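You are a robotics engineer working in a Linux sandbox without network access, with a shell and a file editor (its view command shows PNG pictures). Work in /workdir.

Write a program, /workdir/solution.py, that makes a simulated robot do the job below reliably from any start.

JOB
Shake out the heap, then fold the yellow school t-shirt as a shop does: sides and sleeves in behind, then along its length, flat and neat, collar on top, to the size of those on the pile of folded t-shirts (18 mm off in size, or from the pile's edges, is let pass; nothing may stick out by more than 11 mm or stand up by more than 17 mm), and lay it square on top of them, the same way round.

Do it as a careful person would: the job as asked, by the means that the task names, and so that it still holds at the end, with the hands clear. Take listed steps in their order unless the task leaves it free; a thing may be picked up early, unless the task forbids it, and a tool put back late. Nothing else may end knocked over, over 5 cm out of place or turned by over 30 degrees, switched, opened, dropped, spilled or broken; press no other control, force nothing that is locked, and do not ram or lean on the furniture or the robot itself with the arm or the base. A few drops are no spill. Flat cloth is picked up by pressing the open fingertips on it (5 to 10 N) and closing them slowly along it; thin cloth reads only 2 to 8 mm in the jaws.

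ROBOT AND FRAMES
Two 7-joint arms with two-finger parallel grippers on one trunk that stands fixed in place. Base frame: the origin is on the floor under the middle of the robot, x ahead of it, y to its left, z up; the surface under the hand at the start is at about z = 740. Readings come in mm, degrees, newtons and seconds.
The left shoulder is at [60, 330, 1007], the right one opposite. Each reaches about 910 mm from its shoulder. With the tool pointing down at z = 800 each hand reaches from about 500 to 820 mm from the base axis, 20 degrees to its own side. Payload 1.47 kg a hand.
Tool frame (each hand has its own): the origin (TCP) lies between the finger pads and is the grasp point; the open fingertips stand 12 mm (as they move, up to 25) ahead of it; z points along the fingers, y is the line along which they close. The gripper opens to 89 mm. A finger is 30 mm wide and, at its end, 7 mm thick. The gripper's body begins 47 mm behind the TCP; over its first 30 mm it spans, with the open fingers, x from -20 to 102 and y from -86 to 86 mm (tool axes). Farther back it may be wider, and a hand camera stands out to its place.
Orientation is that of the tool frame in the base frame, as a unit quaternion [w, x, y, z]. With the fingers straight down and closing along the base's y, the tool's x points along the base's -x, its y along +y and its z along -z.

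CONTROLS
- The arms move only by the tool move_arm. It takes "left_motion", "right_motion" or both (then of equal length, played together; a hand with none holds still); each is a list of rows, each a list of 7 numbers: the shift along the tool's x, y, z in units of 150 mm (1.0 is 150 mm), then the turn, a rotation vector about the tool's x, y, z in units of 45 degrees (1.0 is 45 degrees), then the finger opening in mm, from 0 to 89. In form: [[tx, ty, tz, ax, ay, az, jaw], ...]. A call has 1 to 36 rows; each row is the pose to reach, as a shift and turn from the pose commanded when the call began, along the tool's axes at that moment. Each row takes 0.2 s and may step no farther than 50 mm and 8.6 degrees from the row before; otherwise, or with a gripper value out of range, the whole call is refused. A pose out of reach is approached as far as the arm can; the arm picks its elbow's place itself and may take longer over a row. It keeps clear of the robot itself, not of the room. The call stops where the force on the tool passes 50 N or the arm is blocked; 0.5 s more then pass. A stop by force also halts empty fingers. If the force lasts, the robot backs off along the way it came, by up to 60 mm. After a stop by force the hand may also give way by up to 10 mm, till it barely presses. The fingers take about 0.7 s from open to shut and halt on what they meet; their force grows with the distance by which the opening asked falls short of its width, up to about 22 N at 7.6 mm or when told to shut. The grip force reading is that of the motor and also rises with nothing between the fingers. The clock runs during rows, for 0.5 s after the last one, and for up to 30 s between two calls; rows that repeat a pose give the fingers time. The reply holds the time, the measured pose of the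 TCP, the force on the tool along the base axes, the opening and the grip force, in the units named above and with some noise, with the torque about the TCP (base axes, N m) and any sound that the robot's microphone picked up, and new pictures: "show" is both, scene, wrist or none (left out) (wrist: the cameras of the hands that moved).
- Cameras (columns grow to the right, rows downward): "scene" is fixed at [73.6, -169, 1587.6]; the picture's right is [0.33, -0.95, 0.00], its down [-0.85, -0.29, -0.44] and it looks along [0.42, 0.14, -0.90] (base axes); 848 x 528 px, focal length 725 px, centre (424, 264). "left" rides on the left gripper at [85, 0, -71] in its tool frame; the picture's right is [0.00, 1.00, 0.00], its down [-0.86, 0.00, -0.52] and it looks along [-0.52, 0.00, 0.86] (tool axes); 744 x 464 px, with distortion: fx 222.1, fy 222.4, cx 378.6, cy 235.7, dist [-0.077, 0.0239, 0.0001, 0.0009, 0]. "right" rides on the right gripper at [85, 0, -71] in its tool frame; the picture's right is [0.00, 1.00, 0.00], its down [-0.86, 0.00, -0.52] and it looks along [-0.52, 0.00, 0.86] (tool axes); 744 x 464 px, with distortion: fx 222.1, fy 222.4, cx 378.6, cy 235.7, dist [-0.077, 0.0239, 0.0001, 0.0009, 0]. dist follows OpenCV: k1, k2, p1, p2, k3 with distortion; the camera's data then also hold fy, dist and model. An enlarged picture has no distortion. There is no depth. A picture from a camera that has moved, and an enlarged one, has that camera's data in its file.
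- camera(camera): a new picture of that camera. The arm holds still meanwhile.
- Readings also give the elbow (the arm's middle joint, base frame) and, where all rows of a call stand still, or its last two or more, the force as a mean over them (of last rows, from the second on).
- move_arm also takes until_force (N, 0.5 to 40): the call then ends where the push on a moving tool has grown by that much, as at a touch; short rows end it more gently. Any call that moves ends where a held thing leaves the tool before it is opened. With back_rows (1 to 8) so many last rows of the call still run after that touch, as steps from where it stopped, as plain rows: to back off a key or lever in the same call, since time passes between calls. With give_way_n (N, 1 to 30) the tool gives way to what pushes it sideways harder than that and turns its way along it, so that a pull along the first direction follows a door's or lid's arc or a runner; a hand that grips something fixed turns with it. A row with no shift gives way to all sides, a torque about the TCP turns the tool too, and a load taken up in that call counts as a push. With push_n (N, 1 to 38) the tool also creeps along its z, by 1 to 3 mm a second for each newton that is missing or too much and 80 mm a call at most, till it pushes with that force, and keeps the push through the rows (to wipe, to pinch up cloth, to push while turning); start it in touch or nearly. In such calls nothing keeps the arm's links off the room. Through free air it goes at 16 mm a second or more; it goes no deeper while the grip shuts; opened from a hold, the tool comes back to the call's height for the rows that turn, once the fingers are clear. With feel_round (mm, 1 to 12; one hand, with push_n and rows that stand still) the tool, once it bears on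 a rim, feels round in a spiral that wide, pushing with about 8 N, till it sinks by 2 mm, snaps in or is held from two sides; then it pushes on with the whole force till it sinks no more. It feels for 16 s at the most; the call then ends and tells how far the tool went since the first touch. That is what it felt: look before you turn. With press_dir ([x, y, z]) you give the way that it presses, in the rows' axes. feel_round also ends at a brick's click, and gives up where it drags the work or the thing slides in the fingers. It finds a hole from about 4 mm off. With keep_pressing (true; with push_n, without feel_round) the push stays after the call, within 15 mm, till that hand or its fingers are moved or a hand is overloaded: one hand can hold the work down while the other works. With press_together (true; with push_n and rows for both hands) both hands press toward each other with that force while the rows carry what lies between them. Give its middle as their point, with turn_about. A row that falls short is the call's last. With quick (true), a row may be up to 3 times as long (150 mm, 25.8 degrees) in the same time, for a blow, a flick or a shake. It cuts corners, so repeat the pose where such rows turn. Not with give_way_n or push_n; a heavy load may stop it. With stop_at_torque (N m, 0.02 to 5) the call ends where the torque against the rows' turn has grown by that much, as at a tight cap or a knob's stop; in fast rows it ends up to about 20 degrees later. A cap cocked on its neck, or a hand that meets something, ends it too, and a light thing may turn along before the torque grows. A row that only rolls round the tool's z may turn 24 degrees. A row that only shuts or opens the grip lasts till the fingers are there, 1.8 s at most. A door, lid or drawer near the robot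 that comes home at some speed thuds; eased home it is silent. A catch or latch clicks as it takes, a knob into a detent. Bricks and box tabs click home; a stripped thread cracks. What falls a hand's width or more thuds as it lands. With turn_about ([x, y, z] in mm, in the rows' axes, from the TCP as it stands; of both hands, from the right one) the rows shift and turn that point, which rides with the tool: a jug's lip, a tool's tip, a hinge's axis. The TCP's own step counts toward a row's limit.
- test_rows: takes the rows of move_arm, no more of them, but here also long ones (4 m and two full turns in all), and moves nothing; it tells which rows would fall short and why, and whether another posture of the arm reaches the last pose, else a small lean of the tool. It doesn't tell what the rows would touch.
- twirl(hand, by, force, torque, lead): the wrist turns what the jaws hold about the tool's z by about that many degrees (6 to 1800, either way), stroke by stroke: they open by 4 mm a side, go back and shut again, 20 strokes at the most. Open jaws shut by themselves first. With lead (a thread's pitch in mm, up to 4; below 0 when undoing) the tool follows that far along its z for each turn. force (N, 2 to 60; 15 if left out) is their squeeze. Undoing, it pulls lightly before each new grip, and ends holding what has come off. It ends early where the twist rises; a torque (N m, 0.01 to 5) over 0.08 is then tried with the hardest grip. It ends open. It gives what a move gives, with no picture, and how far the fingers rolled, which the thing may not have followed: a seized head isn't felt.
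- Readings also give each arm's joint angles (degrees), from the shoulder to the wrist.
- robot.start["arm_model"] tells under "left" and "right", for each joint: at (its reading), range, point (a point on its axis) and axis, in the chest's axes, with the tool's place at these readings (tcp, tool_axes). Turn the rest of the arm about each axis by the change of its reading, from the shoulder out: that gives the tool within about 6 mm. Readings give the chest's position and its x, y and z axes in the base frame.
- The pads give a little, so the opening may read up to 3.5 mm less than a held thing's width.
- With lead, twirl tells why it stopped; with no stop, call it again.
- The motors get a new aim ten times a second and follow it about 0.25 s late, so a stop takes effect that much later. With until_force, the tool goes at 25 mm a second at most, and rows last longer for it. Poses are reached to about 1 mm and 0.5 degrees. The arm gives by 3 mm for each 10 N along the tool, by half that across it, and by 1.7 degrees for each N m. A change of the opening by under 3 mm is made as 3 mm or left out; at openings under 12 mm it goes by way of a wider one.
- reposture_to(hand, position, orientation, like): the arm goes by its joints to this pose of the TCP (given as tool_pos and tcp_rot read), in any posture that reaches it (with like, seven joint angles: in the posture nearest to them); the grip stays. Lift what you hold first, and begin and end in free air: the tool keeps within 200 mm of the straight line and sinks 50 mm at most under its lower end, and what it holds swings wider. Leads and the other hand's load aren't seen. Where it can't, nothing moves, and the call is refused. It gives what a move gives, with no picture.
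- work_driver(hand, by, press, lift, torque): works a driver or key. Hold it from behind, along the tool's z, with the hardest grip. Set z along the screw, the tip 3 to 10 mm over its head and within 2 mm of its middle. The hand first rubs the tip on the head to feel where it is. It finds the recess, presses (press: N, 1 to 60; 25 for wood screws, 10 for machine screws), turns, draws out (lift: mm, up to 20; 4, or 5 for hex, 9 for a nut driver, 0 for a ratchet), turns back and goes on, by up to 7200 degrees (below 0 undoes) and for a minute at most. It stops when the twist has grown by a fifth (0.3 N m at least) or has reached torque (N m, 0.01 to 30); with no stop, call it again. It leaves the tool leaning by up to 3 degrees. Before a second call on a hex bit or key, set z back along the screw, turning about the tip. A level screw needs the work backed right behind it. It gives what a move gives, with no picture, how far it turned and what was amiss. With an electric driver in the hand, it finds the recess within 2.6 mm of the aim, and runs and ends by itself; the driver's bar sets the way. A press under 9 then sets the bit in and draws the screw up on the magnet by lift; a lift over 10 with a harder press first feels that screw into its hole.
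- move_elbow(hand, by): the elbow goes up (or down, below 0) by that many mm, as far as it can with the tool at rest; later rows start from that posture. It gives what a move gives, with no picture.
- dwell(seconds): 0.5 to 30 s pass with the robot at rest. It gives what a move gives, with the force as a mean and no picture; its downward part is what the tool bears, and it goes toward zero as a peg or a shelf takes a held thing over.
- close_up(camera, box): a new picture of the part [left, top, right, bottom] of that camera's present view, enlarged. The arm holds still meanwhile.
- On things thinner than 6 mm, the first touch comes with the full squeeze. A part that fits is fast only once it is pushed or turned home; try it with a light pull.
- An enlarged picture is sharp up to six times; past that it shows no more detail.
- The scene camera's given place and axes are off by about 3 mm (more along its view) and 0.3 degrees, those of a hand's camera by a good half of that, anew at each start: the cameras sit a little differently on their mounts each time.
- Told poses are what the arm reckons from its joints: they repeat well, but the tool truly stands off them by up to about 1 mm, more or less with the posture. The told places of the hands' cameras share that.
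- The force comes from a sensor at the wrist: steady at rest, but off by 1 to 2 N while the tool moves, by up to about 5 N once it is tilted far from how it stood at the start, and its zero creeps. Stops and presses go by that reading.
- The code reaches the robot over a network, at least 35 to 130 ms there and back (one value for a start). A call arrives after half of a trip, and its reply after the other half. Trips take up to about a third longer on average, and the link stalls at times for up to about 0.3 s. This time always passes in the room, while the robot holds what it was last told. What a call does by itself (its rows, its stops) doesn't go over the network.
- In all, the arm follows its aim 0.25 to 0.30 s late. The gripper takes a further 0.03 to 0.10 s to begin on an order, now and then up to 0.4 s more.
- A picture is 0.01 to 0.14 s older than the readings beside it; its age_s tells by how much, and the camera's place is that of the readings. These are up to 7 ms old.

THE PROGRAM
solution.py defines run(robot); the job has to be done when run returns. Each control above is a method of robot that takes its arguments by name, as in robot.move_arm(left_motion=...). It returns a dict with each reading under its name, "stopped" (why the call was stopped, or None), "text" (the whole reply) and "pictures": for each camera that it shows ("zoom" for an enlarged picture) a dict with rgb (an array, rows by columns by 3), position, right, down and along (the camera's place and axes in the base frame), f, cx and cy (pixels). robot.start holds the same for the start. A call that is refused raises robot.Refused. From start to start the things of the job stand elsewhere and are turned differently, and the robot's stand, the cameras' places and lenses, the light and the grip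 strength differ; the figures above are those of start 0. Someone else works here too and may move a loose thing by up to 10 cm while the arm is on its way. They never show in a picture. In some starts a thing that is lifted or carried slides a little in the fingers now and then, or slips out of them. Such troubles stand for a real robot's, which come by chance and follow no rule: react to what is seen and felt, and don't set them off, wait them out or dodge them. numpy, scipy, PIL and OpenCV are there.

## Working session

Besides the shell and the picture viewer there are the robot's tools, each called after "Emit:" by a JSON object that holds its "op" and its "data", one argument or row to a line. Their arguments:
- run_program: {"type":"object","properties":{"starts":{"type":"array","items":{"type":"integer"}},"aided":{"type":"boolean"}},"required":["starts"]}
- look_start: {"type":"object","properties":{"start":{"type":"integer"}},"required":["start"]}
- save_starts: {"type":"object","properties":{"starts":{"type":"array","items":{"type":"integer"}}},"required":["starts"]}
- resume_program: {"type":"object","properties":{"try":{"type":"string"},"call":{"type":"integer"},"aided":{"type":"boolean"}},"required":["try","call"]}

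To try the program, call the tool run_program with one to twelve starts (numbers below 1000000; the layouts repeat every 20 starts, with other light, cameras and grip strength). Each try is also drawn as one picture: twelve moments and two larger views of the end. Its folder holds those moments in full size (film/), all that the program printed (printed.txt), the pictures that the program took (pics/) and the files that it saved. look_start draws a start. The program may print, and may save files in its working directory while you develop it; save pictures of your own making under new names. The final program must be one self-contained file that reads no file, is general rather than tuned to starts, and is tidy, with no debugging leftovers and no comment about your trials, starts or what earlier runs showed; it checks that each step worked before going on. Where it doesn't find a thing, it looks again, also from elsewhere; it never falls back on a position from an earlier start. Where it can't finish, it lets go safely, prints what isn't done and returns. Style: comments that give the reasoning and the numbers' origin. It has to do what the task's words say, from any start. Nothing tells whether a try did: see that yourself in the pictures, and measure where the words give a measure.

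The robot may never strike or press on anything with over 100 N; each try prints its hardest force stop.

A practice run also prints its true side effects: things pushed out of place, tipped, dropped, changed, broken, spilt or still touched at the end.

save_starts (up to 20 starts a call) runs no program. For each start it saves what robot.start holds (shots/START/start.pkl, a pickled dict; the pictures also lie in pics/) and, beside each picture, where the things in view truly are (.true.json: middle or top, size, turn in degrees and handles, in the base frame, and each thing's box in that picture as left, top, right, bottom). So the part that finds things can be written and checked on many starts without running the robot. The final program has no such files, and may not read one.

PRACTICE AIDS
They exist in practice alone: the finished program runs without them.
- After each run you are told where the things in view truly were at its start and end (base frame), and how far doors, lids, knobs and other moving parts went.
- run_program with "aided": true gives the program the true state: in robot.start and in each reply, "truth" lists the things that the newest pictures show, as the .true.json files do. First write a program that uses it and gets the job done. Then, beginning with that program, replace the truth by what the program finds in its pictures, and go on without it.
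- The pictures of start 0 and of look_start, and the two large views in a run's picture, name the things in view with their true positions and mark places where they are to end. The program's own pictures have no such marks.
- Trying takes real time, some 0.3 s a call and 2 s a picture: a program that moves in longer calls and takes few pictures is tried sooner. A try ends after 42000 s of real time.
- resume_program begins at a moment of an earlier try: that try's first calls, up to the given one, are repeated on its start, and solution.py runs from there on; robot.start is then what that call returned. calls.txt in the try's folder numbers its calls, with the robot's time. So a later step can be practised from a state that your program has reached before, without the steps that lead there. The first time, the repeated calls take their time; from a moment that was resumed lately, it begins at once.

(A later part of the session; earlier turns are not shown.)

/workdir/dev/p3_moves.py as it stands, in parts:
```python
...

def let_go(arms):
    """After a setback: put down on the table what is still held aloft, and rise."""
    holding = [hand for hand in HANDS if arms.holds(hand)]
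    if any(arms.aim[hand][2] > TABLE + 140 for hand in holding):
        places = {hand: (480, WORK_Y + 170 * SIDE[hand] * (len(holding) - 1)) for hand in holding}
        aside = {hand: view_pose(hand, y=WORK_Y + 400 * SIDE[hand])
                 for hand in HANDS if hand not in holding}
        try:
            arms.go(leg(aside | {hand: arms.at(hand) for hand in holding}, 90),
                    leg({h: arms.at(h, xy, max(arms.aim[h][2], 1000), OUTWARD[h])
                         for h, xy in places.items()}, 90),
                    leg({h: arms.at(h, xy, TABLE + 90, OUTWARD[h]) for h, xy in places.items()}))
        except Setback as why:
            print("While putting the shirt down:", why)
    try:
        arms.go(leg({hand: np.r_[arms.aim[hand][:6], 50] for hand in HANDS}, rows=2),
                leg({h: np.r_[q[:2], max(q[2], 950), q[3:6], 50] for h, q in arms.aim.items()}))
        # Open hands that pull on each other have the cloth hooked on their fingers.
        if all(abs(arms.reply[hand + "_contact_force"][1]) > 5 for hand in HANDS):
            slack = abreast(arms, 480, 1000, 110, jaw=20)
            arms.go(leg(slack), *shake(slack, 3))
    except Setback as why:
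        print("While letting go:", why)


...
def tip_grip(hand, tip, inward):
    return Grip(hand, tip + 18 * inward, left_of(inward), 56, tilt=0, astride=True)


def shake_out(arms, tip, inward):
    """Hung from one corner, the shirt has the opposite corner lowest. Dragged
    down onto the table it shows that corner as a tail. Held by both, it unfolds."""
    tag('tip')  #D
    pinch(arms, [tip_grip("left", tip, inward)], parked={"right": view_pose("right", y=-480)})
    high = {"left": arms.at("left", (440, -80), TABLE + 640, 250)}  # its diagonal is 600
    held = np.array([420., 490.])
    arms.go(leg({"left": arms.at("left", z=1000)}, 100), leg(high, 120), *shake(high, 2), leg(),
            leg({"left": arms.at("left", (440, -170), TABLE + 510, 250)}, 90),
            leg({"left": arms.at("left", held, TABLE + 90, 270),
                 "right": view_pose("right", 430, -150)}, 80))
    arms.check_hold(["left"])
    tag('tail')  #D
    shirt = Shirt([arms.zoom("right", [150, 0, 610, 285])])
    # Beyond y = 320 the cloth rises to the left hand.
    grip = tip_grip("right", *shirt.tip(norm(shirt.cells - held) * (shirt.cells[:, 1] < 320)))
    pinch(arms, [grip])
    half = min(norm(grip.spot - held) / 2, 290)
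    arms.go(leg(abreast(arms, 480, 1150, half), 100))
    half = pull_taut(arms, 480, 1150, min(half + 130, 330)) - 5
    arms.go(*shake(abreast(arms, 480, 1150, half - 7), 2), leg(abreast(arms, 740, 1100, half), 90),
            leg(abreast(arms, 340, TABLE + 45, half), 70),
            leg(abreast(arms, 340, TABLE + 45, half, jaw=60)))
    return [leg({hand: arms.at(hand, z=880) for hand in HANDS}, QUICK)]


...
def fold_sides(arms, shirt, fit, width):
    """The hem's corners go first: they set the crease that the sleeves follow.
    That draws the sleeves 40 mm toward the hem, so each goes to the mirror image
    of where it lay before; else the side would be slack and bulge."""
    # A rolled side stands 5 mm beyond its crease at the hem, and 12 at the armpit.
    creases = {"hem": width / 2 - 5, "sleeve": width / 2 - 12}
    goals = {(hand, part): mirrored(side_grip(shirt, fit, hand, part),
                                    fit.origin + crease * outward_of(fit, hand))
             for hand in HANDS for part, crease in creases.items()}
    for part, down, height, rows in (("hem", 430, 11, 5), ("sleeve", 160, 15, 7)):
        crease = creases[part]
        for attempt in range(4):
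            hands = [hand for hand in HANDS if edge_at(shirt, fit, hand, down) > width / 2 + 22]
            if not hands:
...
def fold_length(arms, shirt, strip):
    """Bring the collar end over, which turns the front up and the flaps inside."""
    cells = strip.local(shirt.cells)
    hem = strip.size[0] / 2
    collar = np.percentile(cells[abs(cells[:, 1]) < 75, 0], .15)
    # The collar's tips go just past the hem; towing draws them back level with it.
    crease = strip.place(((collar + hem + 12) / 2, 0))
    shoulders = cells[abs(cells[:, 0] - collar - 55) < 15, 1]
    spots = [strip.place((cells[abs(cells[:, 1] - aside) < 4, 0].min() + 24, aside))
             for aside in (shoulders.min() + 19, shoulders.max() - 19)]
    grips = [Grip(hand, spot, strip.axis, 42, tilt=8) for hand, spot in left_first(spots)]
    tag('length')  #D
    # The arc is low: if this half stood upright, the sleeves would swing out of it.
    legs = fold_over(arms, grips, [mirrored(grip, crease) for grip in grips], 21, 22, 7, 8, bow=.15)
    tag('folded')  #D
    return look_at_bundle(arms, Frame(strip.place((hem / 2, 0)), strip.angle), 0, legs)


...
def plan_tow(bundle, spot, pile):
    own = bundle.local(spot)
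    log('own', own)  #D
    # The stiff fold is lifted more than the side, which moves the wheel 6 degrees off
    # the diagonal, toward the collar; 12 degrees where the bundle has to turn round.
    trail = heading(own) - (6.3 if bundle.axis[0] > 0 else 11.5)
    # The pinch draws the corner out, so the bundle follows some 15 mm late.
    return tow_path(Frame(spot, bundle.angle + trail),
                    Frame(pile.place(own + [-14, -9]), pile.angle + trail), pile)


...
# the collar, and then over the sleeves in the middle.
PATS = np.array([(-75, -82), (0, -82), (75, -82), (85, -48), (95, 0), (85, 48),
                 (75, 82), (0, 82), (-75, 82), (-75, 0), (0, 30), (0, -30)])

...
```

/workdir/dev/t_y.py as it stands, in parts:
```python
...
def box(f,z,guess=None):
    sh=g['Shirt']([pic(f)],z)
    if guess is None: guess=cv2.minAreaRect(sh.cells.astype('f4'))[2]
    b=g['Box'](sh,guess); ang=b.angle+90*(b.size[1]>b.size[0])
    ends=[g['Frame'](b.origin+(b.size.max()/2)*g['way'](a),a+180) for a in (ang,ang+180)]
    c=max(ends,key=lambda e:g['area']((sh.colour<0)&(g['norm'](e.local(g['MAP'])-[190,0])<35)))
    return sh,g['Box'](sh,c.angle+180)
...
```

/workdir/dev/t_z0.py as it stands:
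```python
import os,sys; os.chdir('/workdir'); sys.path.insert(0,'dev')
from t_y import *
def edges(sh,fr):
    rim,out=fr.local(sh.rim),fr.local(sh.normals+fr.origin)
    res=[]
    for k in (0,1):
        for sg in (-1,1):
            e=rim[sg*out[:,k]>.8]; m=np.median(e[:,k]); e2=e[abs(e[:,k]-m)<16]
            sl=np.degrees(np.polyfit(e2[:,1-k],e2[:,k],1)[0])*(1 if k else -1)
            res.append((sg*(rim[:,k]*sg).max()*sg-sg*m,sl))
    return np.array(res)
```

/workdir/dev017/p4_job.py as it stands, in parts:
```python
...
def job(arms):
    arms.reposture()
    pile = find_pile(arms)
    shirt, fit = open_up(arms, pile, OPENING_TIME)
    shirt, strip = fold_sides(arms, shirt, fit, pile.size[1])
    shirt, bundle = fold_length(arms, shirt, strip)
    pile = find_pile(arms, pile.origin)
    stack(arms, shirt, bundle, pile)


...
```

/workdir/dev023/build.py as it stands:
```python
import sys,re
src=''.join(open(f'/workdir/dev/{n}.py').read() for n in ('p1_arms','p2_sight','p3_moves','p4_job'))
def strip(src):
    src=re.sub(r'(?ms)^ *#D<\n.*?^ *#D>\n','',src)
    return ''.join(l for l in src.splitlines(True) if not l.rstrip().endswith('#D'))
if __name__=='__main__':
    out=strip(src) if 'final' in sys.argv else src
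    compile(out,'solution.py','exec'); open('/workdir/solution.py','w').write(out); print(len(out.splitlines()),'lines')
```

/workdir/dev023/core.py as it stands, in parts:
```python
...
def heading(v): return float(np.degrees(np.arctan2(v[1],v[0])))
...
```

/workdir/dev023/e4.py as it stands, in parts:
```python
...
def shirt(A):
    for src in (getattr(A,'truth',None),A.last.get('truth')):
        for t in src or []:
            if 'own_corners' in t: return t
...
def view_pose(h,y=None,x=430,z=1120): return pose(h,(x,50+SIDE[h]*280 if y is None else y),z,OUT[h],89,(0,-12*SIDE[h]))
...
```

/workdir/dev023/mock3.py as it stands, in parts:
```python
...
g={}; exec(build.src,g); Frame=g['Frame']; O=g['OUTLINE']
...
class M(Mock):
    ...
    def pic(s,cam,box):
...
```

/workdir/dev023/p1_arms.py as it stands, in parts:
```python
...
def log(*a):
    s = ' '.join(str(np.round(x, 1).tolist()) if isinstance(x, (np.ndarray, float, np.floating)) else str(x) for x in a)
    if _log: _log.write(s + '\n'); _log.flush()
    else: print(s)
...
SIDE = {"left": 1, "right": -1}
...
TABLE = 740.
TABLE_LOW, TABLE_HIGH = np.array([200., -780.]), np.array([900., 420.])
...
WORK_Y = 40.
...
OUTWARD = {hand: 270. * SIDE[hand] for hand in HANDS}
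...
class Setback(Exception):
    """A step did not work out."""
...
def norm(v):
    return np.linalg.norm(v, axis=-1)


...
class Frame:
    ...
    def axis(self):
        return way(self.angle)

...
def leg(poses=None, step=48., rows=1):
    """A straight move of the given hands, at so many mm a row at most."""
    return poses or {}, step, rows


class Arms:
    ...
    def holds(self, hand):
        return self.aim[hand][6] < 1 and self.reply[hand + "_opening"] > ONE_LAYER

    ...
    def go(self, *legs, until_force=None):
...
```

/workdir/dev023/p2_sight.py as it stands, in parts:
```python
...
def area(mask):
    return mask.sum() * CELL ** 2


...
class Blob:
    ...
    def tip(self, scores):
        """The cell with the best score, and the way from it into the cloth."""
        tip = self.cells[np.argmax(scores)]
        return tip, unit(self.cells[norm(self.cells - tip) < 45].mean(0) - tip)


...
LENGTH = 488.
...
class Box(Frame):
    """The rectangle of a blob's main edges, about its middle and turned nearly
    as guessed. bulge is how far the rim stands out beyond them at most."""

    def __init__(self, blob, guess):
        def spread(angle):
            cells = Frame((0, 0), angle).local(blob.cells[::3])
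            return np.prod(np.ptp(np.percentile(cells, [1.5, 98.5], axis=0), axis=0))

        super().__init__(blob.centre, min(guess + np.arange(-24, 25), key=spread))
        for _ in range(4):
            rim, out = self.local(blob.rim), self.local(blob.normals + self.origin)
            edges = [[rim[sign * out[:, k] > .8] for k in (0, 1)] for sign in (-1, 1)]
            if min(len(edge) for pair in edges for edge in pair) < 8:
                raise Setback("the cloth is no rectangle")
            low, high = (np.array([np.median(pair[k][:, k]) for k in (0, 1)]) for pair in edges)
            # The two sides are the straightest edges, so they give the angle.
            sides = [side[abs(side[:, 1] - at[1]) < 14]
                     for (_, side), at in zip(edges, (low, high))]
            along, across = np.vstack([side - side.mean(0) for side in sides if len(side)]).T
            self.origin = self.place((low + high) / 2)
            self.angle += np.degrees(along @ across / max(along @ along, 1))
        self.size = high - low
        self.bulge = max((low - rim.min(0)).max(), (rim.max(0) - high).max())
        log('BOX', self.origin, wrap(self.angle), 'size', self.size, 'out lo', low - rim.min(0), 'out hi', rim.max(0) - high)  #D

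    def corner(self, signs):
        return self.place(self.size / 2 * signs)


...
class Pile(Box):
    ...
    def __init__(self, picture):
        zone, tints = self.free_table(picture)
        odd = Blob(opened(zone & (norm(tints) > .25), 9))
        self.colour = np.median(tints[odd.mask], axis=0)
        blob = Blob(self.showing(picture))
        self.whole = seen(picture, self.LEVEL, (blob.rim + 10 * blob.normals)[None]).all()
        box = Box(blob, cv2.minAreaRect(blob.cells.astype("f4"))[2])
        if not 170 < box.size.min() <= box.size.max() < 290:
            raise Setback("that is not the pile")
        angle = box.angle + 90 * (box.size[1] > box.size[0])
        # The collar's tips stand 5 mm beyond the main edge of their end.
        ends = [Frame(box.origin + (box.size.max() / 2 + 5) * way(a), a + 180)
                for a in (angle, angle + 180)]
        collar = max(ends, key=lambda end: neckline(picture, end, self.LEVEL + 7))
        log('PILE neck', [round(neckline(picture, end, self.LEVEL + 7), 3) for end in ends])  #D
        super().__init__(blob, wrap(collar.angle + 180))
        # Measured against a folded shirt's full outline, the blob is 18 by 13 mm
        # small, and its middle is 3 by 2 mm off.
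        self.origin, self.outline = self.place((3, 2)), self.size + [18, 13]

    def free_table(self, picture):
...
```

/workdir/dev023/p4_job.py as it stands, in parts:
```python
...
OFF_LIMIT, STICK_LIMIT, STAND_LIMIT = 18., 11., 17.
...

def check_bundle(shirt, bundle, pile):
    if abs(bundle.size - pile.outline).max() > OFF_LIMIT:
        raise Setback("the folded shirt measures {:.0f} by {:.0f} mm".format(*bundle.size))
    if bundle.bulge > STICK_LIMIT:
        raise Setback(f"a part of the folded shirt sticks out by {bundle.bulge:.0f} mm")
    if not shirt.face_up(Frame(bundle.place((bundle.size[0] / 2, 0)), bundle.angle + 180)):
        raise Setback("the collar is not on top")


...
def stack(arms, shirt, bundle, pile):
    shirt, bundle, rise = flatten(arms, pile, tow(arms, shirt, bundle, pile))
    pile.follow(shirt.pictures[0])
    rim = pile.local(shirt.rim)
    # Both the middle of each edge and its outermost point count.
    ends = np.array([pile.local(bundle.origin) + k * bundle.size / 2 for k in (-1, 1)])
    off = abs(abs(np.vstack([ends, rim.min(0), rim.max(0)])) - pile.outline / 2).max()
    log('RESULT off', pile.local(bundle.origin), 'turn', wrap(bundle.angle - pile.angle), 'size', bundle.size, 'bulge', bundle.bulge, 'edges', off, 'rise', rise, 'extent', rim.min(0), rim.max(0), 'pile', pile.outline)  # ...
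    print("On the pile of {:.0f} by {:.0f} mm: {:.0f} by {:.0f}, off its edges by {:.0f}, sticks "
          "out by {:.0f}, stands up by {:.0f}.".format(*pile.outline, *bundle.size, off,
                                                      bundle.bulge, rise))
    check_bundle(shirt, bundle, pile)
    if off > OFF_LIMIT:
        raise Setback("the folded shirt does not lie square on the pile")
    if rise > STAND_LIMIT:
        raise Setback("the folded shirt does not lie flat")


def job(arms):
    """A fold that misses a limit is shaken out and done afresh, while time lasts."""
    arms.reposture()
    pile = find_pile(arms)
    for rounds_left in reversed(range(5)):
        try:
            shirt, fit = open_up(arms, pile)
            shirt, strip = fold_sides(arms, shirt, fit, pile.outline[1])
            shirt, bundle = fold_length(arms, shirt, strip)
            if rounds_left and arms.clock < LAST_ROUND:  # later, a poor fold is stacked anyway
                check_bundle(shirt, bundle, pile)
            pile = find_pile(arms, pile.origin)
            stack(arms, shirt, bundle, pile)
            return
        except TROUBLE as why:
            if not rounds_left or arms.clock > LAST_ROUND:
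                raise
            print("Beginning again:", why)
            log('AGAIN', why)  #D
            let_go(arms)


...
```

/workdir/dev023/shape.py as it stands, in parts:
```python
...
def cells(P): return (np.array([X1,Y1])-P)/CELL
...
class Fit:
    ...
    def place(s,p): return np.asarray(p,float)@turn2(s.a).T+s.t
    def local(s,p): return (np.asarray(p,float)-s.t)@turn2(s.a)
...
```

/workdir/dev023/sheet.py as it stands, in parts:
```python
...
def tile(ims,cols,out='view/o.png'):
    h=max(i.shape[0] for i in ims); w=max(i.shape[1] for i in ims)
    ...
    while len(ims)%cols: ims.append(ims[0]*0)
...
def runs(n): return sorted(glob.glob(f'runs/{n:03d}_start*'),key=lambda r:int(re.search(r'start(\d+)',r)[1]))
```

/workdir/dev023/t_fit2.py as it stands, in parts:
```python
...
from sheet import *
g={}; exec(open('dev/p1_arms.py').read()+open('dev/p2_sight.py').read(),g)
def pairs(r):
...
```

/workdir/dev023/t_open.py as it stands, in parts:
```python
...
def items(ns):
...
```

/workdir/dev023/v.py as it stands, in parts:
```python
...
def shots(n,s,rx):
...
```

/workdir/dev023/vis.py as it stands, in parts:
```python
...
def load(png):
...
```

View /workdir/view/o.png

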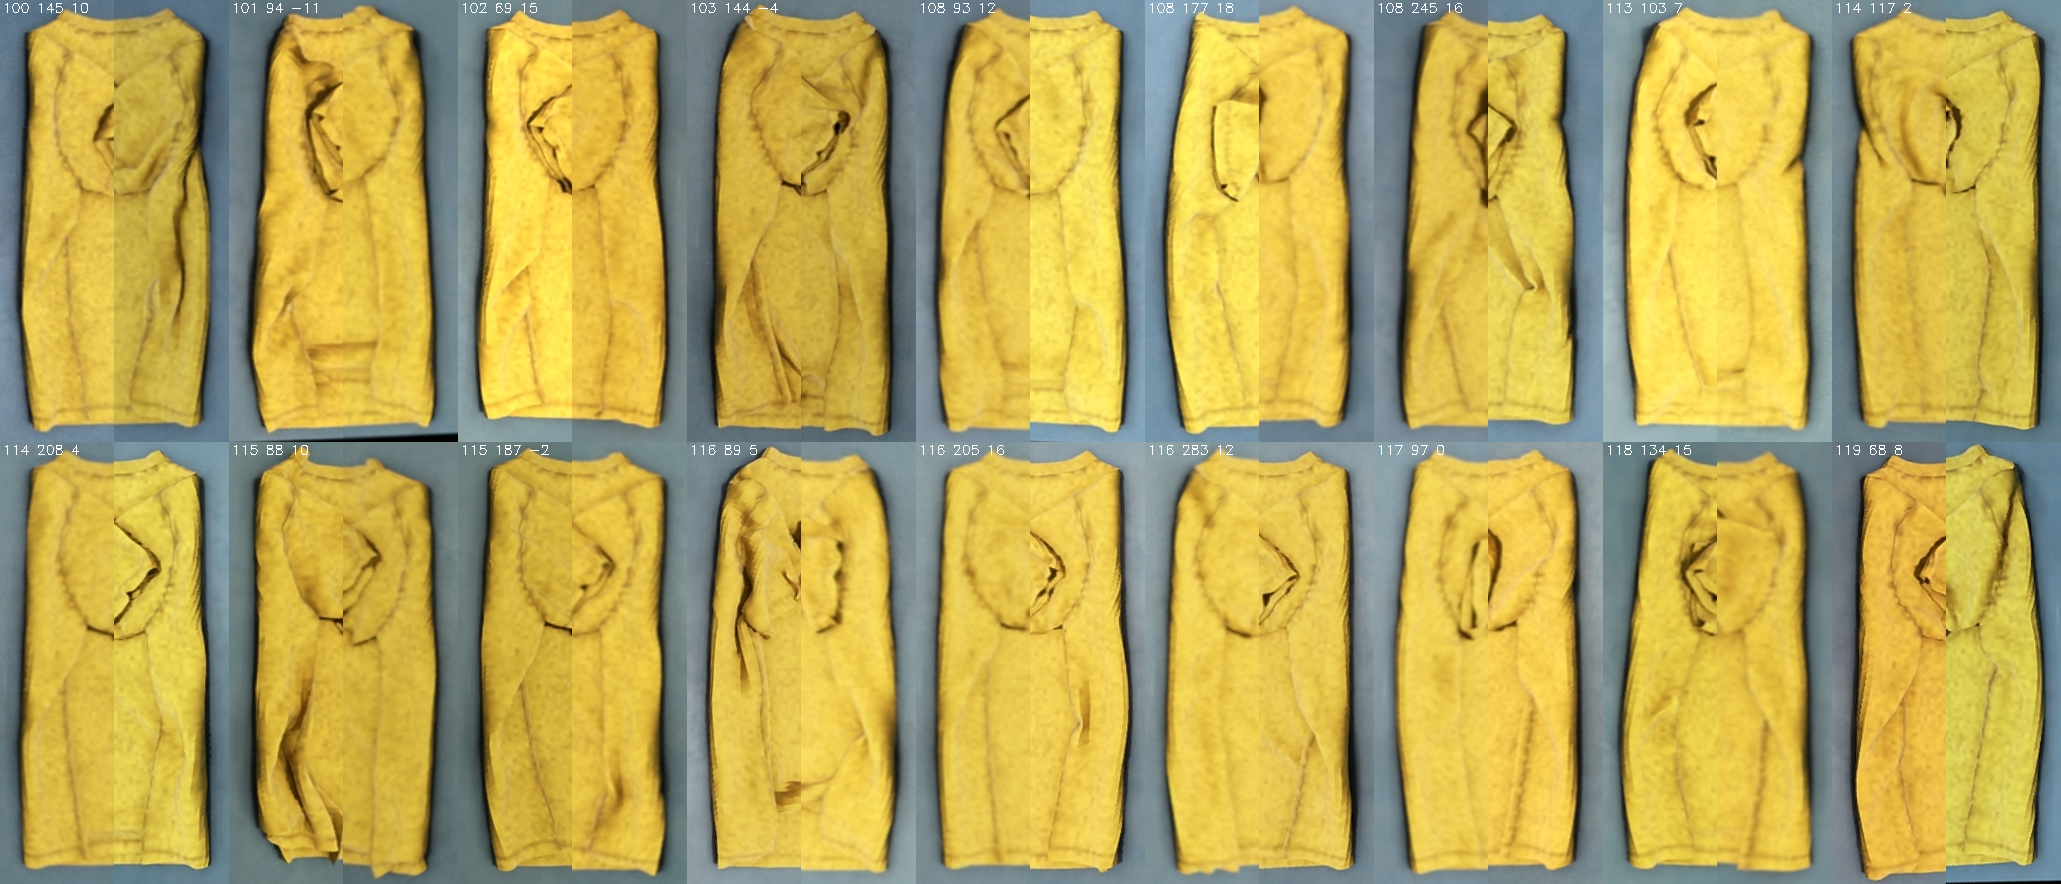

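```bash
cd /workdir; cat > dev/t_c2.py <<'E'
import os,sys; os.chdir('/workdir'); sys.path.insert(0,'dev')
from t_z0 import *
for n in (21,19,18,17):
  R=[]
  for r_ in runs(n):
    s=r_.split('start')[1]
    fo=shots(n,s,'folded'); sl=shots(n,s,'sleeves')
    for f in fo:
        k1=int(os.path.basename(f[0]).split('_')[1]); pr=[x for x in sl if int(os.path.basename(x[0]).split('_')[1])<k1 and len(x)==2]
        if not pr: continue
        try:
            st=g['Shirt']([pic(x) for x in pr[-1]]); sh=g['Shirt']([pic(f[0])],751)
            strip=g['Box'](st,0 if sh.centre[0]>st.centre[0] else 180)
            c=strip.local(st.cells); hem=strip.size[0]/2; collar=np.percentile(c[abs(c[:,1])<75,0],.15); crease=(collar+hem+12)/2
            b=g['Box'](sh,strip.angle); o=strip.local(b.origin)
            bm=g['opened']((sh.colour<0)&(g['norm'](b.local(g['MAP'])-[-62,0])<50),3); bt=np.percentile(strip.local(g['MAP'][bm])[:,0],99.5)
        except Exception as e: continue
        R.append([hem-collar,bt+165-o[0]-b.size[0]/2,b.size[0]])
  R=np.array(R)
  if len(R)>3: print(n,len(R),R.round().astype(int).tolist(),'r',np.corrcoef(R.T)[0,1].round(2),'slope',np.polyfit(R[:,0],R[:,1],1)[0].round(2),'sd',R[:,1].std().round(1),(R[:,1]+R[:,0]).std().round(1))
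E
python dev/t_c2.py
```

```text
21 10 [[476, 11, 231], [488, -6, 242], [476, 19, 225], [483, 12, 234], [475, 15, 226], [480, 12, 240], [482, -3, 236], [486, -6, 240], [476, 9, 229], [478, 18, 233]] r -0.78 slope -1.56 sd 9.0 6.2
17 12 [[484, 4, 236], [483, 10, 235], [482, 8, 234], [480, -5, 239], [477, -1, 242], [479, 14, 233], [480, 12, 233], [477, 9, 235], [478, 17, 230], [483, -1, 240], [480, 4, 237], [486, -5, 240]] r -0.34 slope -0.89 sd 7.0 6.6
```

```bash
cd /workdir; grep -n "trail = " dev021/p3_moves.py dev023/p3_moves.py; python - <<'E'
import re
def sub(f,a,b):
    s=open(f).read(); assert s.count(a)==1,(f,a,s.count(a)); open(f,'w').write(s.replace(a,b))
f='dev/p3_moves.py'
sub(f,'''    """After a setback: put down on the table what is still held aloft, and rise."""
    holding = [hand for hand in HANDS if arms.holds(hand)]
    if any(arms.aim[hand][2] > TABLE + 140 for hand in holding):
        places = {hand: (480, WORK_Y + 170 * SIDE[hand] * (len(holding) - 1)) for hand in holding}
        aside = {hand: view_pose(hand, y=WORK_Y + 400 * SIDE[hand])
                 for hand in HANDS if hand not in holding}
        try:
            arms.go(leg(aside | {hand: arms.at(hand) for hand in holding}, 90),
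                    leg({h: arms.at(h, xy, max(arms.aim[h][2], 1000), OUTWARD[h])
                         for h, xy in places.items()}, 90),
                    leg({h: arms.at(h, xy, TABLE + 90, OUTWARD[h]) for h, xy in places.items()}))
        except Setback as why:
            print("While putting the shirt down:", why)
    try:
''','''    """After a setback: open the hands and rise. Cloth that is held aloft or by
    the table's left edge could fall off the table, so it is put down first."""
    holding = [hand for hand in HANDS if arms.holds(hand)]
    if any(arms.aim[h][2] > TABLE + 140 or arms.aim[h][1] > TABLE_HIGH[1] - 80 for h in holding):
        try:
            put_down(arms, holding)
        except Setback as why:
            print("While putting the shirt down:", why)
    try:
''')
sub(f,'''def let_go(arms):
''','''def put_down(arms, hands):
    """Bring the cloth to the middle of the table. It comes down on a slope, since
    straight down it would make a ball that offers no corner."""
    span = norm(arms.aim["left"][:2] - arms.aim["right"][:2]) if len(hands) == 2 else 0

    def at(x, z):
        return {h: arms.at(h, (x, WORK_Y + SIDE[h] * min(span / 2, 170)), z, OUTWARD[h])
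                for h in hands}

    aside = {h: view_pose(h, y=WORK_Y + 400 * SIDE[h]) for h in HANDS if h not in hands}
    arms.go(leg(aside | {hand: arms.at(hand) for hand in hands}, 90),
            leg(at(640, max(1050, *(arms.aim[hand][2] for hand in hands))), 90),
            leg(at(380, TABLE + 70)))


def let_go(arms):
''')
sub(f,'''    # Beyond y = 320 the cloth rises to the left hand.
    grip = tip_grip("right", *shirt.tip(norm(shirt.cells - held) * (shirt.cells[:, 1] < 320)))
''','''    lying = shirt.cells[:, 1] < 320  # farther on, the cloth rises to the left hand
    if area(lying) < 2000:  # less than a pinch needs
        raise Setback("the shirt hangs in a bunch")
    grip = tip_grip("right", *shirt.tip(norm(shirt.cells - held) * lying))
''')
sub(f,'''    # A rolled side stands 5 mm beyond its crease at the hem, and 12 at the armpit.
    creases = {"hem": width / 2 - 5, "sleeve": width / 2 - 12}''','''    # A rolled side stands 2 mm beyond its crease at the hem, and 12 at the armpit.
    creases = {"hem": width / 2 - 2, "sleeve": width / 2 - 12}''')
sub(f,'''    hem = strip.size[0] / 2
    collar = np.percentile(cells[abs(cells[:, 1]) < 75, 0], .15)
    # The collar's tips go just past the hem; towing draws them back level with it.
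    crease = strip.place(((collar + hem + 12) / 2, 0))
''','''    hem = strip.size[0] / 2
    collar = np.percentile(cells[abs(cells[:, 1]) < 75, 0], .15)
    # The collar's tips aim past the hem: the fold's roll takes up 8 mm, and towing
    # 6 more, or 12 where the bundle need not turn round. The strip is 8 mm shorter
    # than the flat shirt; a curled collar looks shorter still, but lands unrolled.
    overlap = 20 if strip.axis[0] > 0 else 14
    crease = strip.place((hem - (LENGTH - 8 - overlap) / 2, 0))
''')
sub(f,'''    # The stiff fold is lifted more than the side, which moves the wheel 6 degrees off
    # the diagonal, toward the collar; 12 degrees where the bundle has to turn round.
    trail = heading(own) - (6.3 if bundle.axis[0] > 0 else 11.5)''','''    # The stiff fold is lifted more than the side, which moves the wheel 7 degrees off
    # the diagonal, toward the collar; 10 degrees where the bundle has to turn round.
    trail = heading(own) - (7.3 if bundle.axis[0] > 0 else 10)''')
f='dev/p2_sight.py'
sub(f,'''    as guessed. bulge is how far the rim stands out beyond them at most."""''','''    as guessed. beyond is how far the rim stands out past each of them: past the
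    rear and right edges in its first row, the front and left in its second."""''')
sub(f,'''            # The two sides are the straightest edges, so they give the angle.
            sides = [side[abs(side[:, 1] - at[1]) < 14]
                     for (_, side), at in zip(edges, (low, high))]
            along, across = np.vstack([side - side.mean(0) for side in sides if len(side)]).T
''','''            # The angle is fitted to all four edges, with the ends turned to lie as sides.
            lines = [edge[abs(edge[:, k] - at[k]) < 14] @ turn
                     for pair, at in zip(edges, (low, high))
                     for k, edge, turn in zip((0, 1), pair, ([[0, 1], [-1, 0]], np.eye(2)))]
            along, across = np.vstack([line - line.mean(0) for line in lines if len(line)]).T
''')
sub(f,'''        self.bulge = max((low - rim.min(0)).max(), (rim.max(0) - high).max())
''','''        self.beyond = np.array([low - rim.min(0), rim.max(0) - high])
''')
f='dev/p4_job.py'
sub(f,'''def check_bundle(shirt, bundle, pile):
    if abs(bundle.size - pile.outline).max() > OFF_LIMIT:
        raise Setback("the folded shirt measures {:.0f} by {:.0f} mm".format(*bundle.size))
    if bundle.bulge > STICK_LIMIT:
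        raise Setback(f"a part of the folded shirt sticks out by {bundle.bulge:.0f} mm")
''','''def check_bundle(shirt, bundle, pile, drawn_back=0):
    """drawn_back is how far the collar is yet to be drawn back by towing."""
    if abs(bundle.size - pile.outline).max() > OFF_LIMIT:
        raise Setback("the folded shirt measures {:.0f} by {:.0f} mm".format(*bundle.size))
    bulge = (bundle.beyond - [[0, 0], [drawn_back, 0]]).max()
    if bulge > STICK_LIMIT:
        raise Setback(f"a part of the folded shirt sticks out by {bulge:.1f} mm")
''')
sub(f,"'bulge', bundle.bulge,","'bulge', bundle.beyond,")
sub(f,"bundle.bulge, rise))","bundle.beyond.max(), rise))")
sub(f,"                check_bundle(shirt, bundle, pile)\n            pile = find","                check_bundle(shirt, bundle, pile, drawn_back=8)\n            pile = find")
E
grep -n "bulge" dev/p*.py; python dev/build.py final; cat dev/mock3.py
```

```text
dev023/p3_moves.py:545:    trail = heading(own) - (6.3 if bundle.axis[0] > 0 else 11.5)
dev/p3_moves.py:446:    of where it lay before; else the side would be slack and bulge."""
dev/p4_job.py:32:    bulge = (bundle.beyond - [[0, 0], [drawn_back, 0]]).max()
dev/p4_job.py:33:    if bulge > STICK_LIMIT:
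dev/p4_job.py:34:        raise Setback(f"a part of the folded shirt sticks out by {bulge:.1f} mm")
dev/p4_job.py:65:    log('RESULT off', pile.local(bundle.origin), 'turn', wrap(bundle.angle - pile.angle), 'size', bundle.size, 'bulge', bundle.beyond, 'edges', off, 'rise', rise, 'extent', rim.min(0), rim.max(0), 'pile', pile.outline)  #D
1341 lines
"""Dry run with canned shirt outlines drawn into the cameras."""
import sys,os; sys.path.insert(0,'/workdir/dev')
from mock import *
import cv2, build
g={}; exec(build.src,g); Frame=g['Frame']; O=g['OUTLINE']
case=int(os.environ.get('CASE',0)); ST=int(os.environ.get('ST',0)); Y=g['WORK_Y']
def placed(P,a,c): return Frame(c,a).place(np.asarray(P,float)-[244,0])
rect=lambda a,b,w=106:np.array([(a,-w),(a,w),(b,w),(b,-w)],float)
disc=np.array([(165+37*np.cos(a),37*np.sin(a)) for a in np.linspace(0,6.2,20)])
import json,glob
T=sum((json.load(open(x))['things'] for x in glob.glob(f'/workdir/shots/{ST%20}/**/*.true.json',recursive=True)),[]); B=[t for t in T if 'blue' in t['name']][0]
PILE=Frame(B['centre'][:2],B['yaw']+90); A0=(2,183)[case]; C=np.array((490,Y))
class M(Mock):
    looks=0; n=0; tow=None
    def scene(s):
        t=g['TAG'][0]; badge=None; z=743; s.stitch=None
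        if t=='look':
            k=s.looks//2; s.looks+=1
            if k==0: poly=placed(rect(130,330,100),40,(420,-70))
            elif k==1:
                poly=placed([(122,269),(47,150),(11,70),(0,59),(12,0),(0,-59),(11,-70),(47,-150),(122,-269),(218,-211),(208,-179),(487,-176)],138,(390,Y))
                if case==0: badge=placed(disc,138,(390,Y))
            elif k==2: poly=placed([(122,269),(218,211),(208,179),(487,176),(487,-176),(208,-179),(218,-211),(122,-269)],A0-7,((465,545)[case],Y)); s.stitch=placed([(472,176),(472,-176)],A0-7,((465,545)[case],Y))
            else: poly=placed(O,A0,C)
        elif t=='tail': poly=np.array([(420,490),(480,200),(450,-100),(360,200)],float)
        elif t=='hems': poly=placed([(12,0),(0,59),(47,150),(150,255),(240,195),(240,170),(370,108),(488,106),(488,-106),(370,-108),(240,-170),(240,-195),(150,-255),(47,-150),(0,-59)],A0,C)
        elif t in('sleeves','pairs','pairfold','sleevefold','length'): poly=placed(rect(3,488),A0,C)
        elif t in('unstroked','folded','stereo','pile') and s.looks and not s.tow: poly=placed(rect(250,488),A0,C); z=751; badge=placed(disc+[135,0],A0,C)
        elif t=='arrived': s.tow=1; poly=placed(rect(125,363),0,PILE.origin); z=751
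        elif s.tow: poly=placed(rect(125,363),PILE.angle+3,PILE.origin+[4,5]); z=792; badge=placed(disc+[8,0],PILE.angle+3,PILE.origin)
        else: poly=placed(rect(130,330,100),40,(420,-70))
        return poly,badge,z
    def pic(s,cam,box):
        w,x,y,z=s.st[cam+'_tcp_rot']; R=Rot.from_quat([x,y,z,w]).as_matrix()
        p=dict(position=np.array(s.st[cam+'_tool_pos'])+R@[85,0,-71],right=R@[0,1,0],down=R@[-.856,0,-.517],along=R@[-.517,0,.856])
        k=744/(box[2]-box[0]); p.update(f=222*k,cx=(378-box[0])*k,cy=(236-box[1])*k); H=int((box[3]-box[1])*k)
        im=np.zeros((H,744,3),'u1'); im[:]=(110,140,160)
        def pts(P,z): u,v=g['project'](p,np.c_[P,np.full(len(P),z)]); return np.c_[u,v].clip(-9999,9999).round().astype('i4')
        cv2.fillPoly(im,[pts(PILE.place(rect(-118,110,102)-[0,3]),772)],(50,90,180))
        a=np.arange(-44,45.); cv2.polylines(im,[pts(PILE.place(np.c_[115-70+28*(a/44)**2,a]),779)],False,(40,75,150),2)
        poly,badge,z=s.scene(); cv2.fillPoly(im,[pts(poly,z)],(230,200,40))
        if s.stitch is not None: cv2.polylines(im,[pts(s.stitch,z)],False,(170,140,30),2)
        if badge is not None: cv2.fillPoly(im,[pts(badge,z)],(50,70,180))
        if s.tow:
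            rs=np.random.RandomState(0); P=rs.uniform(-1,1,(3500,2))*[119,106]+[4,5]; Z=792+float(os.environ.get('HUMP',0))*np.exp(-((P-[30,20])**2).sum(1)/1800)
            u,v=g['project'](p,np.c_[PILE.place(P),Z]); d=np.ones(im.shape[:2],'f4'); d[v.round().astype(int).clip(0,H-1),u.round().astype(int).clip(0,743)]=0; im=(im*cv2.GaussianBlur(d,(0,0),1.)[...,None]).astype('u1')
        p['rgb']=im; return p
    def close_up(s,camera,box): return dict(s.st,pictures={'zoom':s.pic(camera,box)},truth=None)
    def reposture_to(s,hand,position,orientation,like):
        s.st[hand+'_tool_pos']=position; s.st[hand+'_tcp_rot']=orientation; s.st['clock']+=1.5; return dict(s.st)
    def move_arm(s,**k):
        s.st['stopped']=None; r=super().move_arm(**k)
        for h in ('left','right'):
            if r[h+'_opening']==4: r[h+'_opening']=6
        return r
m=M(ST%20); old=g['log']
def log(*a):
    if a[0]=='planned': m.mid=a[1:]
    if not os.environ.get('Q') or a[0] in os.environ['Q'].split(',') or 'Trace' in str(a[0]): old(*a)
g['log']=log; g['run'](m); print('clock',round(m.st['clock']))
```

```bash
cd /workdir; python - <<'E'
import json,glob
for f in sorted(glob.glob('shots/*/**/*.true.json',recursive=True))[:40]:
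    T=json.load(open(f))['things']
    b=[t for t in T if 'blue' in t['name'] or 'green' in t['name']]
    if b: print(f); [print(t) for t in b]; break
E
grep -l "size" runs/021_start84/pics/*.json | head -3; ls runs/021_start84/pics | tail -5; grep -rn "trail\b" dev021/*.py dev022/*.py 2>/dev/null | head
```

```text
shots/0/pics/000_left.true.json
{'name': 'folded blue t-shirt', 'centre': [505.0, -482.0, 771.0], 'size': [215.0, 244.0, 21.0], 'yaw': -57.0, 'tilt': 0, 'foot_top_z': [761.0, 781.0], 'box': [-220, 82, 125, 276]}
{'name': 'folded green t-shirt', 'centre': [513.0, -484.0, 750.0], 'size': [215.0, 244.0, 21.0], 'yaw': -60.0, 'tilt': 0, 'foot_top_z': [740.0, 761.0], 'box': [-76, 109, 139, 266]}
121_zoom.png
123_zoom.json
123_zoom.png
125_zoom.json
125_zoom.png
```

```bash
cd /workdir; python - <<'E'
import json,glob
for f in sorted(glob.glob('shots/0/**/*.true.json',recursive=True)):
    T=json.load(open(f))['things']
    for t in T:
        if 'yellow' in t['name']: print(f,t)
E
find runs/021_start84 runs/023_start119 -name "*true*" | head; cat > dev/t_p.py <<'E'
import os,sys; os.chdir('/workdir'); sys.path.insert(0,'dev')
from t_z0 import *
ims=[];E=[]
for r_ in runs(21):
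    s=r_.split('start')[1]; Lg=open(r_+'/log.txt').read(); B=[[float(x) for x in m] for m in re.findall(r'BLUE \[(.*?), (.*?), .*?\] (.*)',Lg)][0]
    for f in shots(21,s,'pile')[-1:]:
        p=pic(f[0]); pile=g['Pile'](p); fr=g['Frame'](B[:2],B[2]); e=np.r_[fr.local(pile.origin),g['wrap'](pile.angle-B[2]),pile.outline]; E.append(e); print(s,e)
        if len(ims)<6:
            sc=1.3; P=fr.place(-(np.moveaxis(np.indices((int(290*sc),int(270*sc))),0,-1)/sc-[145,135]))
            im=np.ascontiguousarray(g['sample'](p,p['rgb'],772,P).astype('u1')); px=lambda q:(int((135-q[1])*sc),int((145-q[0])*sc))
            cv2.rectangle(im,px([122,107.5]),px([-122,-107.5]),(255,0,0),1); ims.append(im)
E=np.array(E); print(E.mean(0),E.std(0)); tile(ims,6)
E
python dev/t_p.py
```

```text
shots/0/pics/000_left.true.json {'name': 'yellow school t-shirt', 'centre': [419.0, -60.0, 775.0], 'corners': [[457.0, 25.0, 750.0], [310.0, 8.0, 744.0], [391.0, -160.0, 746.0], [516.0, -126.0, 750.0]], 'top_z': 868.0, 'own_corners': [[338.0, -55.0, 742.0], [414.0, -37.0, 741.0], [436.0, -158.0, 741.0], [358.0, 13.0, 743.0]], 'lies_open': 0.17, 'neck': [510.0, -113.0, 741.0], 'box': [174, 65, 314, 215]}
shots/0/pics/000_right.true.json {'name': 'yellow school t-shirt', 'centre': [419.0, -60.0, 775.0], 'corners': [[457.0, 25.0, 750.0], [310.0, 8.0, 744.0], [391.0, -160.0, 746.0], [516.0, -126.0, 750.0]], 'top_z': 868.0, 'own_corners': [[338.0, -55.0, 742.0], [414.0, -37.0, 741.0], [436.0, -158.0, 741.0], [358.0, 13.0, 743.0]], 'lies_open': 0.17, 'neck': [510.0, -113.0, 741.0], 'box': [404, 92, 541, 230]}
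shots/0/pics/000_scene.true.json {'name': 'yellow school t-shirt', 'centre': [419.0, -60.0, 775.0], 'corners': [[457.0, 25.0, 750.0], [310.0, 8.0, 744.0], [391.0, -160.0, 746.0], [516.0, -126.0, 750.0]], 'top_z': 868.0, 'own_corners': [[338.0, -55.0, 742.0], [414.0, -37.0, 741.0], [436.0, -158.0, 741.0], [358.0, 13.0, 743.0]], 'lies_open': 0.17, 'neck': [510.0, -113.0, 741.0], 'box': [343, 227, 518, 379]}
84 [  2.4  -2.2  -1.6 243.6 215.2]
85 [ -0.6  -0.9  -1.7 244.4 216.1]
86 [ -1.8   1.2  -1.3 241.2 213.6]
87 [  1.4  -2.5  -1.6 245.4 215.9]
88 [  0.1   0.1  -1.9 242.7 214.3]
89 [ -0.2  -2.9  -1.5 244.2 215.6]
90 [ -0.9   1.8  -1.3 245.  216.4]
91 [  3.2  -1.5  -1.8 242.6 214.6]
92 [ -1.8   0.8  -1.3 243.6 215.3]
93 [ -1.1  -1.   -2.2 242.8 215. ]
94 [ -1.1  -1.   -1.7 243.5 215.3]
95 [  2.6  -0.8  -1.5 244.7 215.9]
[  0.2  -0.7  -1.6 243.6 215.3] [1.7 1.4 0.3 1.1 0.8]
```

View /workdir/view/o.png

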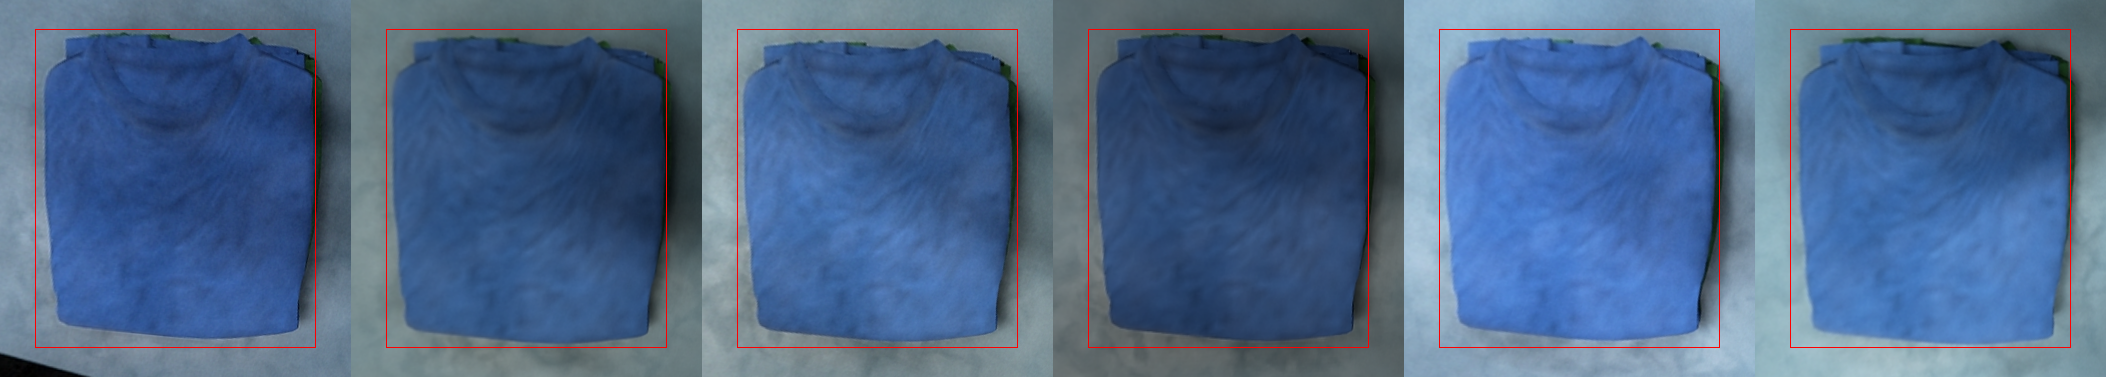

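```bash
cd /workdir; python - <<'E'
def sub(f,a,b):
    s=open(f).read(); assert s.count(a)==1,(f,a,s.count(a)); open(f,'w').write(s.replace(a,b))
f='dev/p2_sight.py'
sub(f,'''        # Measured against a folded shirt's full outline, the blob is 18 by 13 mm
        # small, and its middle is 3 by 2 mm off.
        self.origin, self.outline = self.place((3, 2)), self.size + [18, 13]
''','''        # Measured against the box round a folded shirt, its main edges are 18 by 13 mm
        # small, 3 by 2 mm off the middle and 1.6 degrees askew.
        self.origin, self.outline = self.place((3, 2)), self.size + [18, 13]
        self.angle += 1.6
''')
sub(f,'''        self.beyond = np.array([low - rim.min(0), rim.max(0) - high])
''','''        self.beyond = np.array([low - rim.min(0), rim.max(0) - high])
        self.outline = np.ptp(rim, axis=0)
''')
f='dev/p4_job.py'
sub(f,'''    if abs(bundle.size - pile.outline).max() > OFF_LIMIT:
        raise Setback("the folded shirt measures {:.0f} by {:.0f} mm".format(*bundle.size))''','''    if abs(bundle.outline - pile.outline).max() > OFF_LIMIT:
        raise Setback("the folded shirt measures {:.0f} by {:.0f} mm".format(*bundle.outline))''')
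sub(f,"format(*pile.outline, *bundle.size, off,","format(*pile.outline, *bundle.outline, off,")
sub(f,"fold_sides(arms, shirt, fit, pile.outline[1])","fold_sides(arms, shirt, fit, pile.size[1])")
f='dev/p3_moves.py'
sub(f,'''             for aside in (shoulders.min() + 19, shoulders.max() - 19)]''','''             for aside in (min(shoulders.min() + 17, -66), max(shoulders.max() - 17, 66))]''')
sub(f,'''    shoulders = cells[abs(cells[:, 0] - collar - 55) < 15, 1]
''','''    # The pinches are at the shoulders' ends; the two hands need 132 mm between them.
    shoulders = cells[abs(cells[:, 0] - collar - 55) < 15, 1]
''')
sub(f,'''PATS = np.array([(-75, -82), (0, -82), (75, -82), (85, -48), (95, 0), (85, 48),
                 (75, 82), (0, 82), (-75, 82), (-75, 0), (0, 30), (0, -30)])''','''PATS = np.array([(-75, -79), (0, -79), (75, -79), (85, -48), (95, 0), (85, 48),
                 (75, 79), (0, 79), (-75, 79), (-75, 0), (0, 30), (0, -30)])''')
E
python dev/build.py final; python dev/t_p.py | tail -1
cat > dev/t_q.py <<'E'
import os,sys; os.chdir('/workdir'); sys.path.insert(0,'dev')
from t_z0 import *
o={}; exec(open('dev023/solution_final.py').read(),o); E=[]
for r_ in runs(21):
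    s=r_.split('start')[1]; B=[[float(x) for x in m] for m in re.findall(r'BLUE \[(.*?), (.*?), .*?\] (.*)',open(r_+'/log.txt').read())][0]
    p=pic(shots(21,s,'pile')[-1][0]); pile=o['Pile'](p); fr=g['Frame'](B[:2],B[2]); E.append(np.r_[fr.local(pile.origin),g['wrap'](pile.angle-B[2]),pile.outline])
E=np.array(E); print('old',E.mean(0),E.std(0))
for s,k1,k2 in L:
    t=''
    for k,z in ((k1,751),(k2,792)):
        if k: sh,b=box(f'runs/023_start{s}/pics/{k:03d}_zoom.png',z); t+=f' | {k} size {b.size} outline {b.outline} beyond {b.beyond.ravel()}'
    print(s,t)
E
python dev/t_q.py; for c in 0 1; do CASE=$c ST=3 Q=SETBACK,AGAIN python dev/mock3.py | tail -4; done
```

```text
1344 lines
[  0.2  -0.7  -0.  243.6 215.3] [1.7 1.4 0.3 1.1 0.8]
old [  0.2  -0.9  -1.1 243.9 215.5] [1.7 1.4 0.3 1.1 0.9]
100  | 145 size [227.2 219.3] outline [233.5 225.2] beyond [2.9 2.9 3.4 3. ] | 157 size [233.7 222.2] outline [241.3 231.6] beyond [1.9 5.7 5.6 3.8]
101  | 94 size [239.4 222.5] outline [250.9 233.7] beyond [6.9 8.7 4.6 2.5] | 105 size [238.1 217.6] outline [254.6 231.2] beyond [7.6 8.4 8.9 5.1]
102  | 69 size [228.6 221.9] outline [240. 230.] beyond [2.  6.  9.4 2. ] | 82 size [235.  217.6] outline [243.9 223. ] beyond [2.9 2.6 6.  2.8]
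103  | 144 size [238.7 221.8] outline [249.5 230.8] beyond [3.6 6.1 7.2 2.8] | 155 size [244.2 215.9] outline [255.9 230.7] beyond [ 5.9 10.5  5.8  4.3]
108  | 93 size [228.6 228.6] outline [237.4 242.1] beyond [ 3.2  3.   5.6 10.5]
108  | 177 size [226.2 217.3] outline [238.5 234. ] beyond [4.1 7.6 8.1 9.1]
108  | 245 size [225.3 209.5] outline [233.1 218.1] beyond [2.2 5.6 5.6 3. ] | 255 size [227.9 210. ] outline [239.7 221.4] beyond [4.2 5.  7.6 6.4]
113  | 103 size [234.8 221.1] outline [245.  229.9] beyond [2.  6.1 8.1 2.7] | 114 size [241.1 218.3] outline [252.1 226.2] beyond [2.5 5.2 8.5 2.7]
114  | 117 size [236.2 221.7] outline [245.7 227. ] beyond [2.6 2.7 6.9 2.5] | 128 size [238.8 227.3] outline [247.3 233.5] beyond [3.  3.2 5.4 2.9]
114  | 208 size [233.5 222.3] outline [241.  233.8] beyond [3.4 3.9 4.1 7.6] | 219 size [236.1 218.4] outline [244.7 225.1] beyond [4.9 2.9 3.8 3.7]
115  | 88 size [229.6 222.1] outline [241.8 235.6] beyond [ 1.8  8.9 10.3  4.6] | 100 size [235.7 217.9] outline [249.9 231.2] beyond [ 2.8  9.4 11.4  3.8]
115  | 187 size [235.8 218.9] outline [245.5 231.6] beyond [2.7 6.7 7.  6.1] | 198 size [240.5 209.1] outline [250.  227.7] beyond [ 6.2 13.1  3.3  5.5]
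116  | 89 size [231.6 220.5] outline [236.2 230.4] beyond [2.3 2.9 2.3 7. ] | 102 size [232.3 217.5] outline [245.6 230.4] beyond [ 2.4  1.9 10.9 11. ]
116  | 205 size [233.4 222.2] outline [250.8 235.9] beyond [ 4.6  5.5 12.8  8.2]
116  | 283 size [231.  220.8] outline [238.9 230.6] beyond [2.2 2.1 5.7 7.7] | 293 size [235.4 221.6] outline [251.  234.3] beyond [9.1 5.9 6.5 6.9]
117  | 97 size [240.  214.9] outline [244. 228.] beyond [2.  4.4 2.  8.7] | 108 size [241.6 207.3] outline [250.7 220.6] beyond [7.6 9.3 1.6 3.9]
118  | 134 size [230.2 225.8] outline [242.  239.2] beyond [4.  6.4 7.7 7. ] | 148 size [237.4 224.1] outline [244.7 237.6] beyond [3.6 7.  3.7 6.5]
119  | 68 size [232.7 225.4] outline [239.4 236. ] beyond [3.  3.3 3.6 7.3] | 81 size [231.8 224.3] outline [244.  232.3] beyond [4.6 4.6 7.6 3.4]
On the pile of 246 by 218 mm: 241 by 215, off its edges by 11, sticks out by 1, stands up by 3.
Done: the shirt lies folded on the pile.
clock 123
On the pile of 246 by 218 mm: 241 by 215, off its edges by 11, sticks out by 1, stands up by 3.
Done: the shirt lies folded on the pile.
clock 124
```

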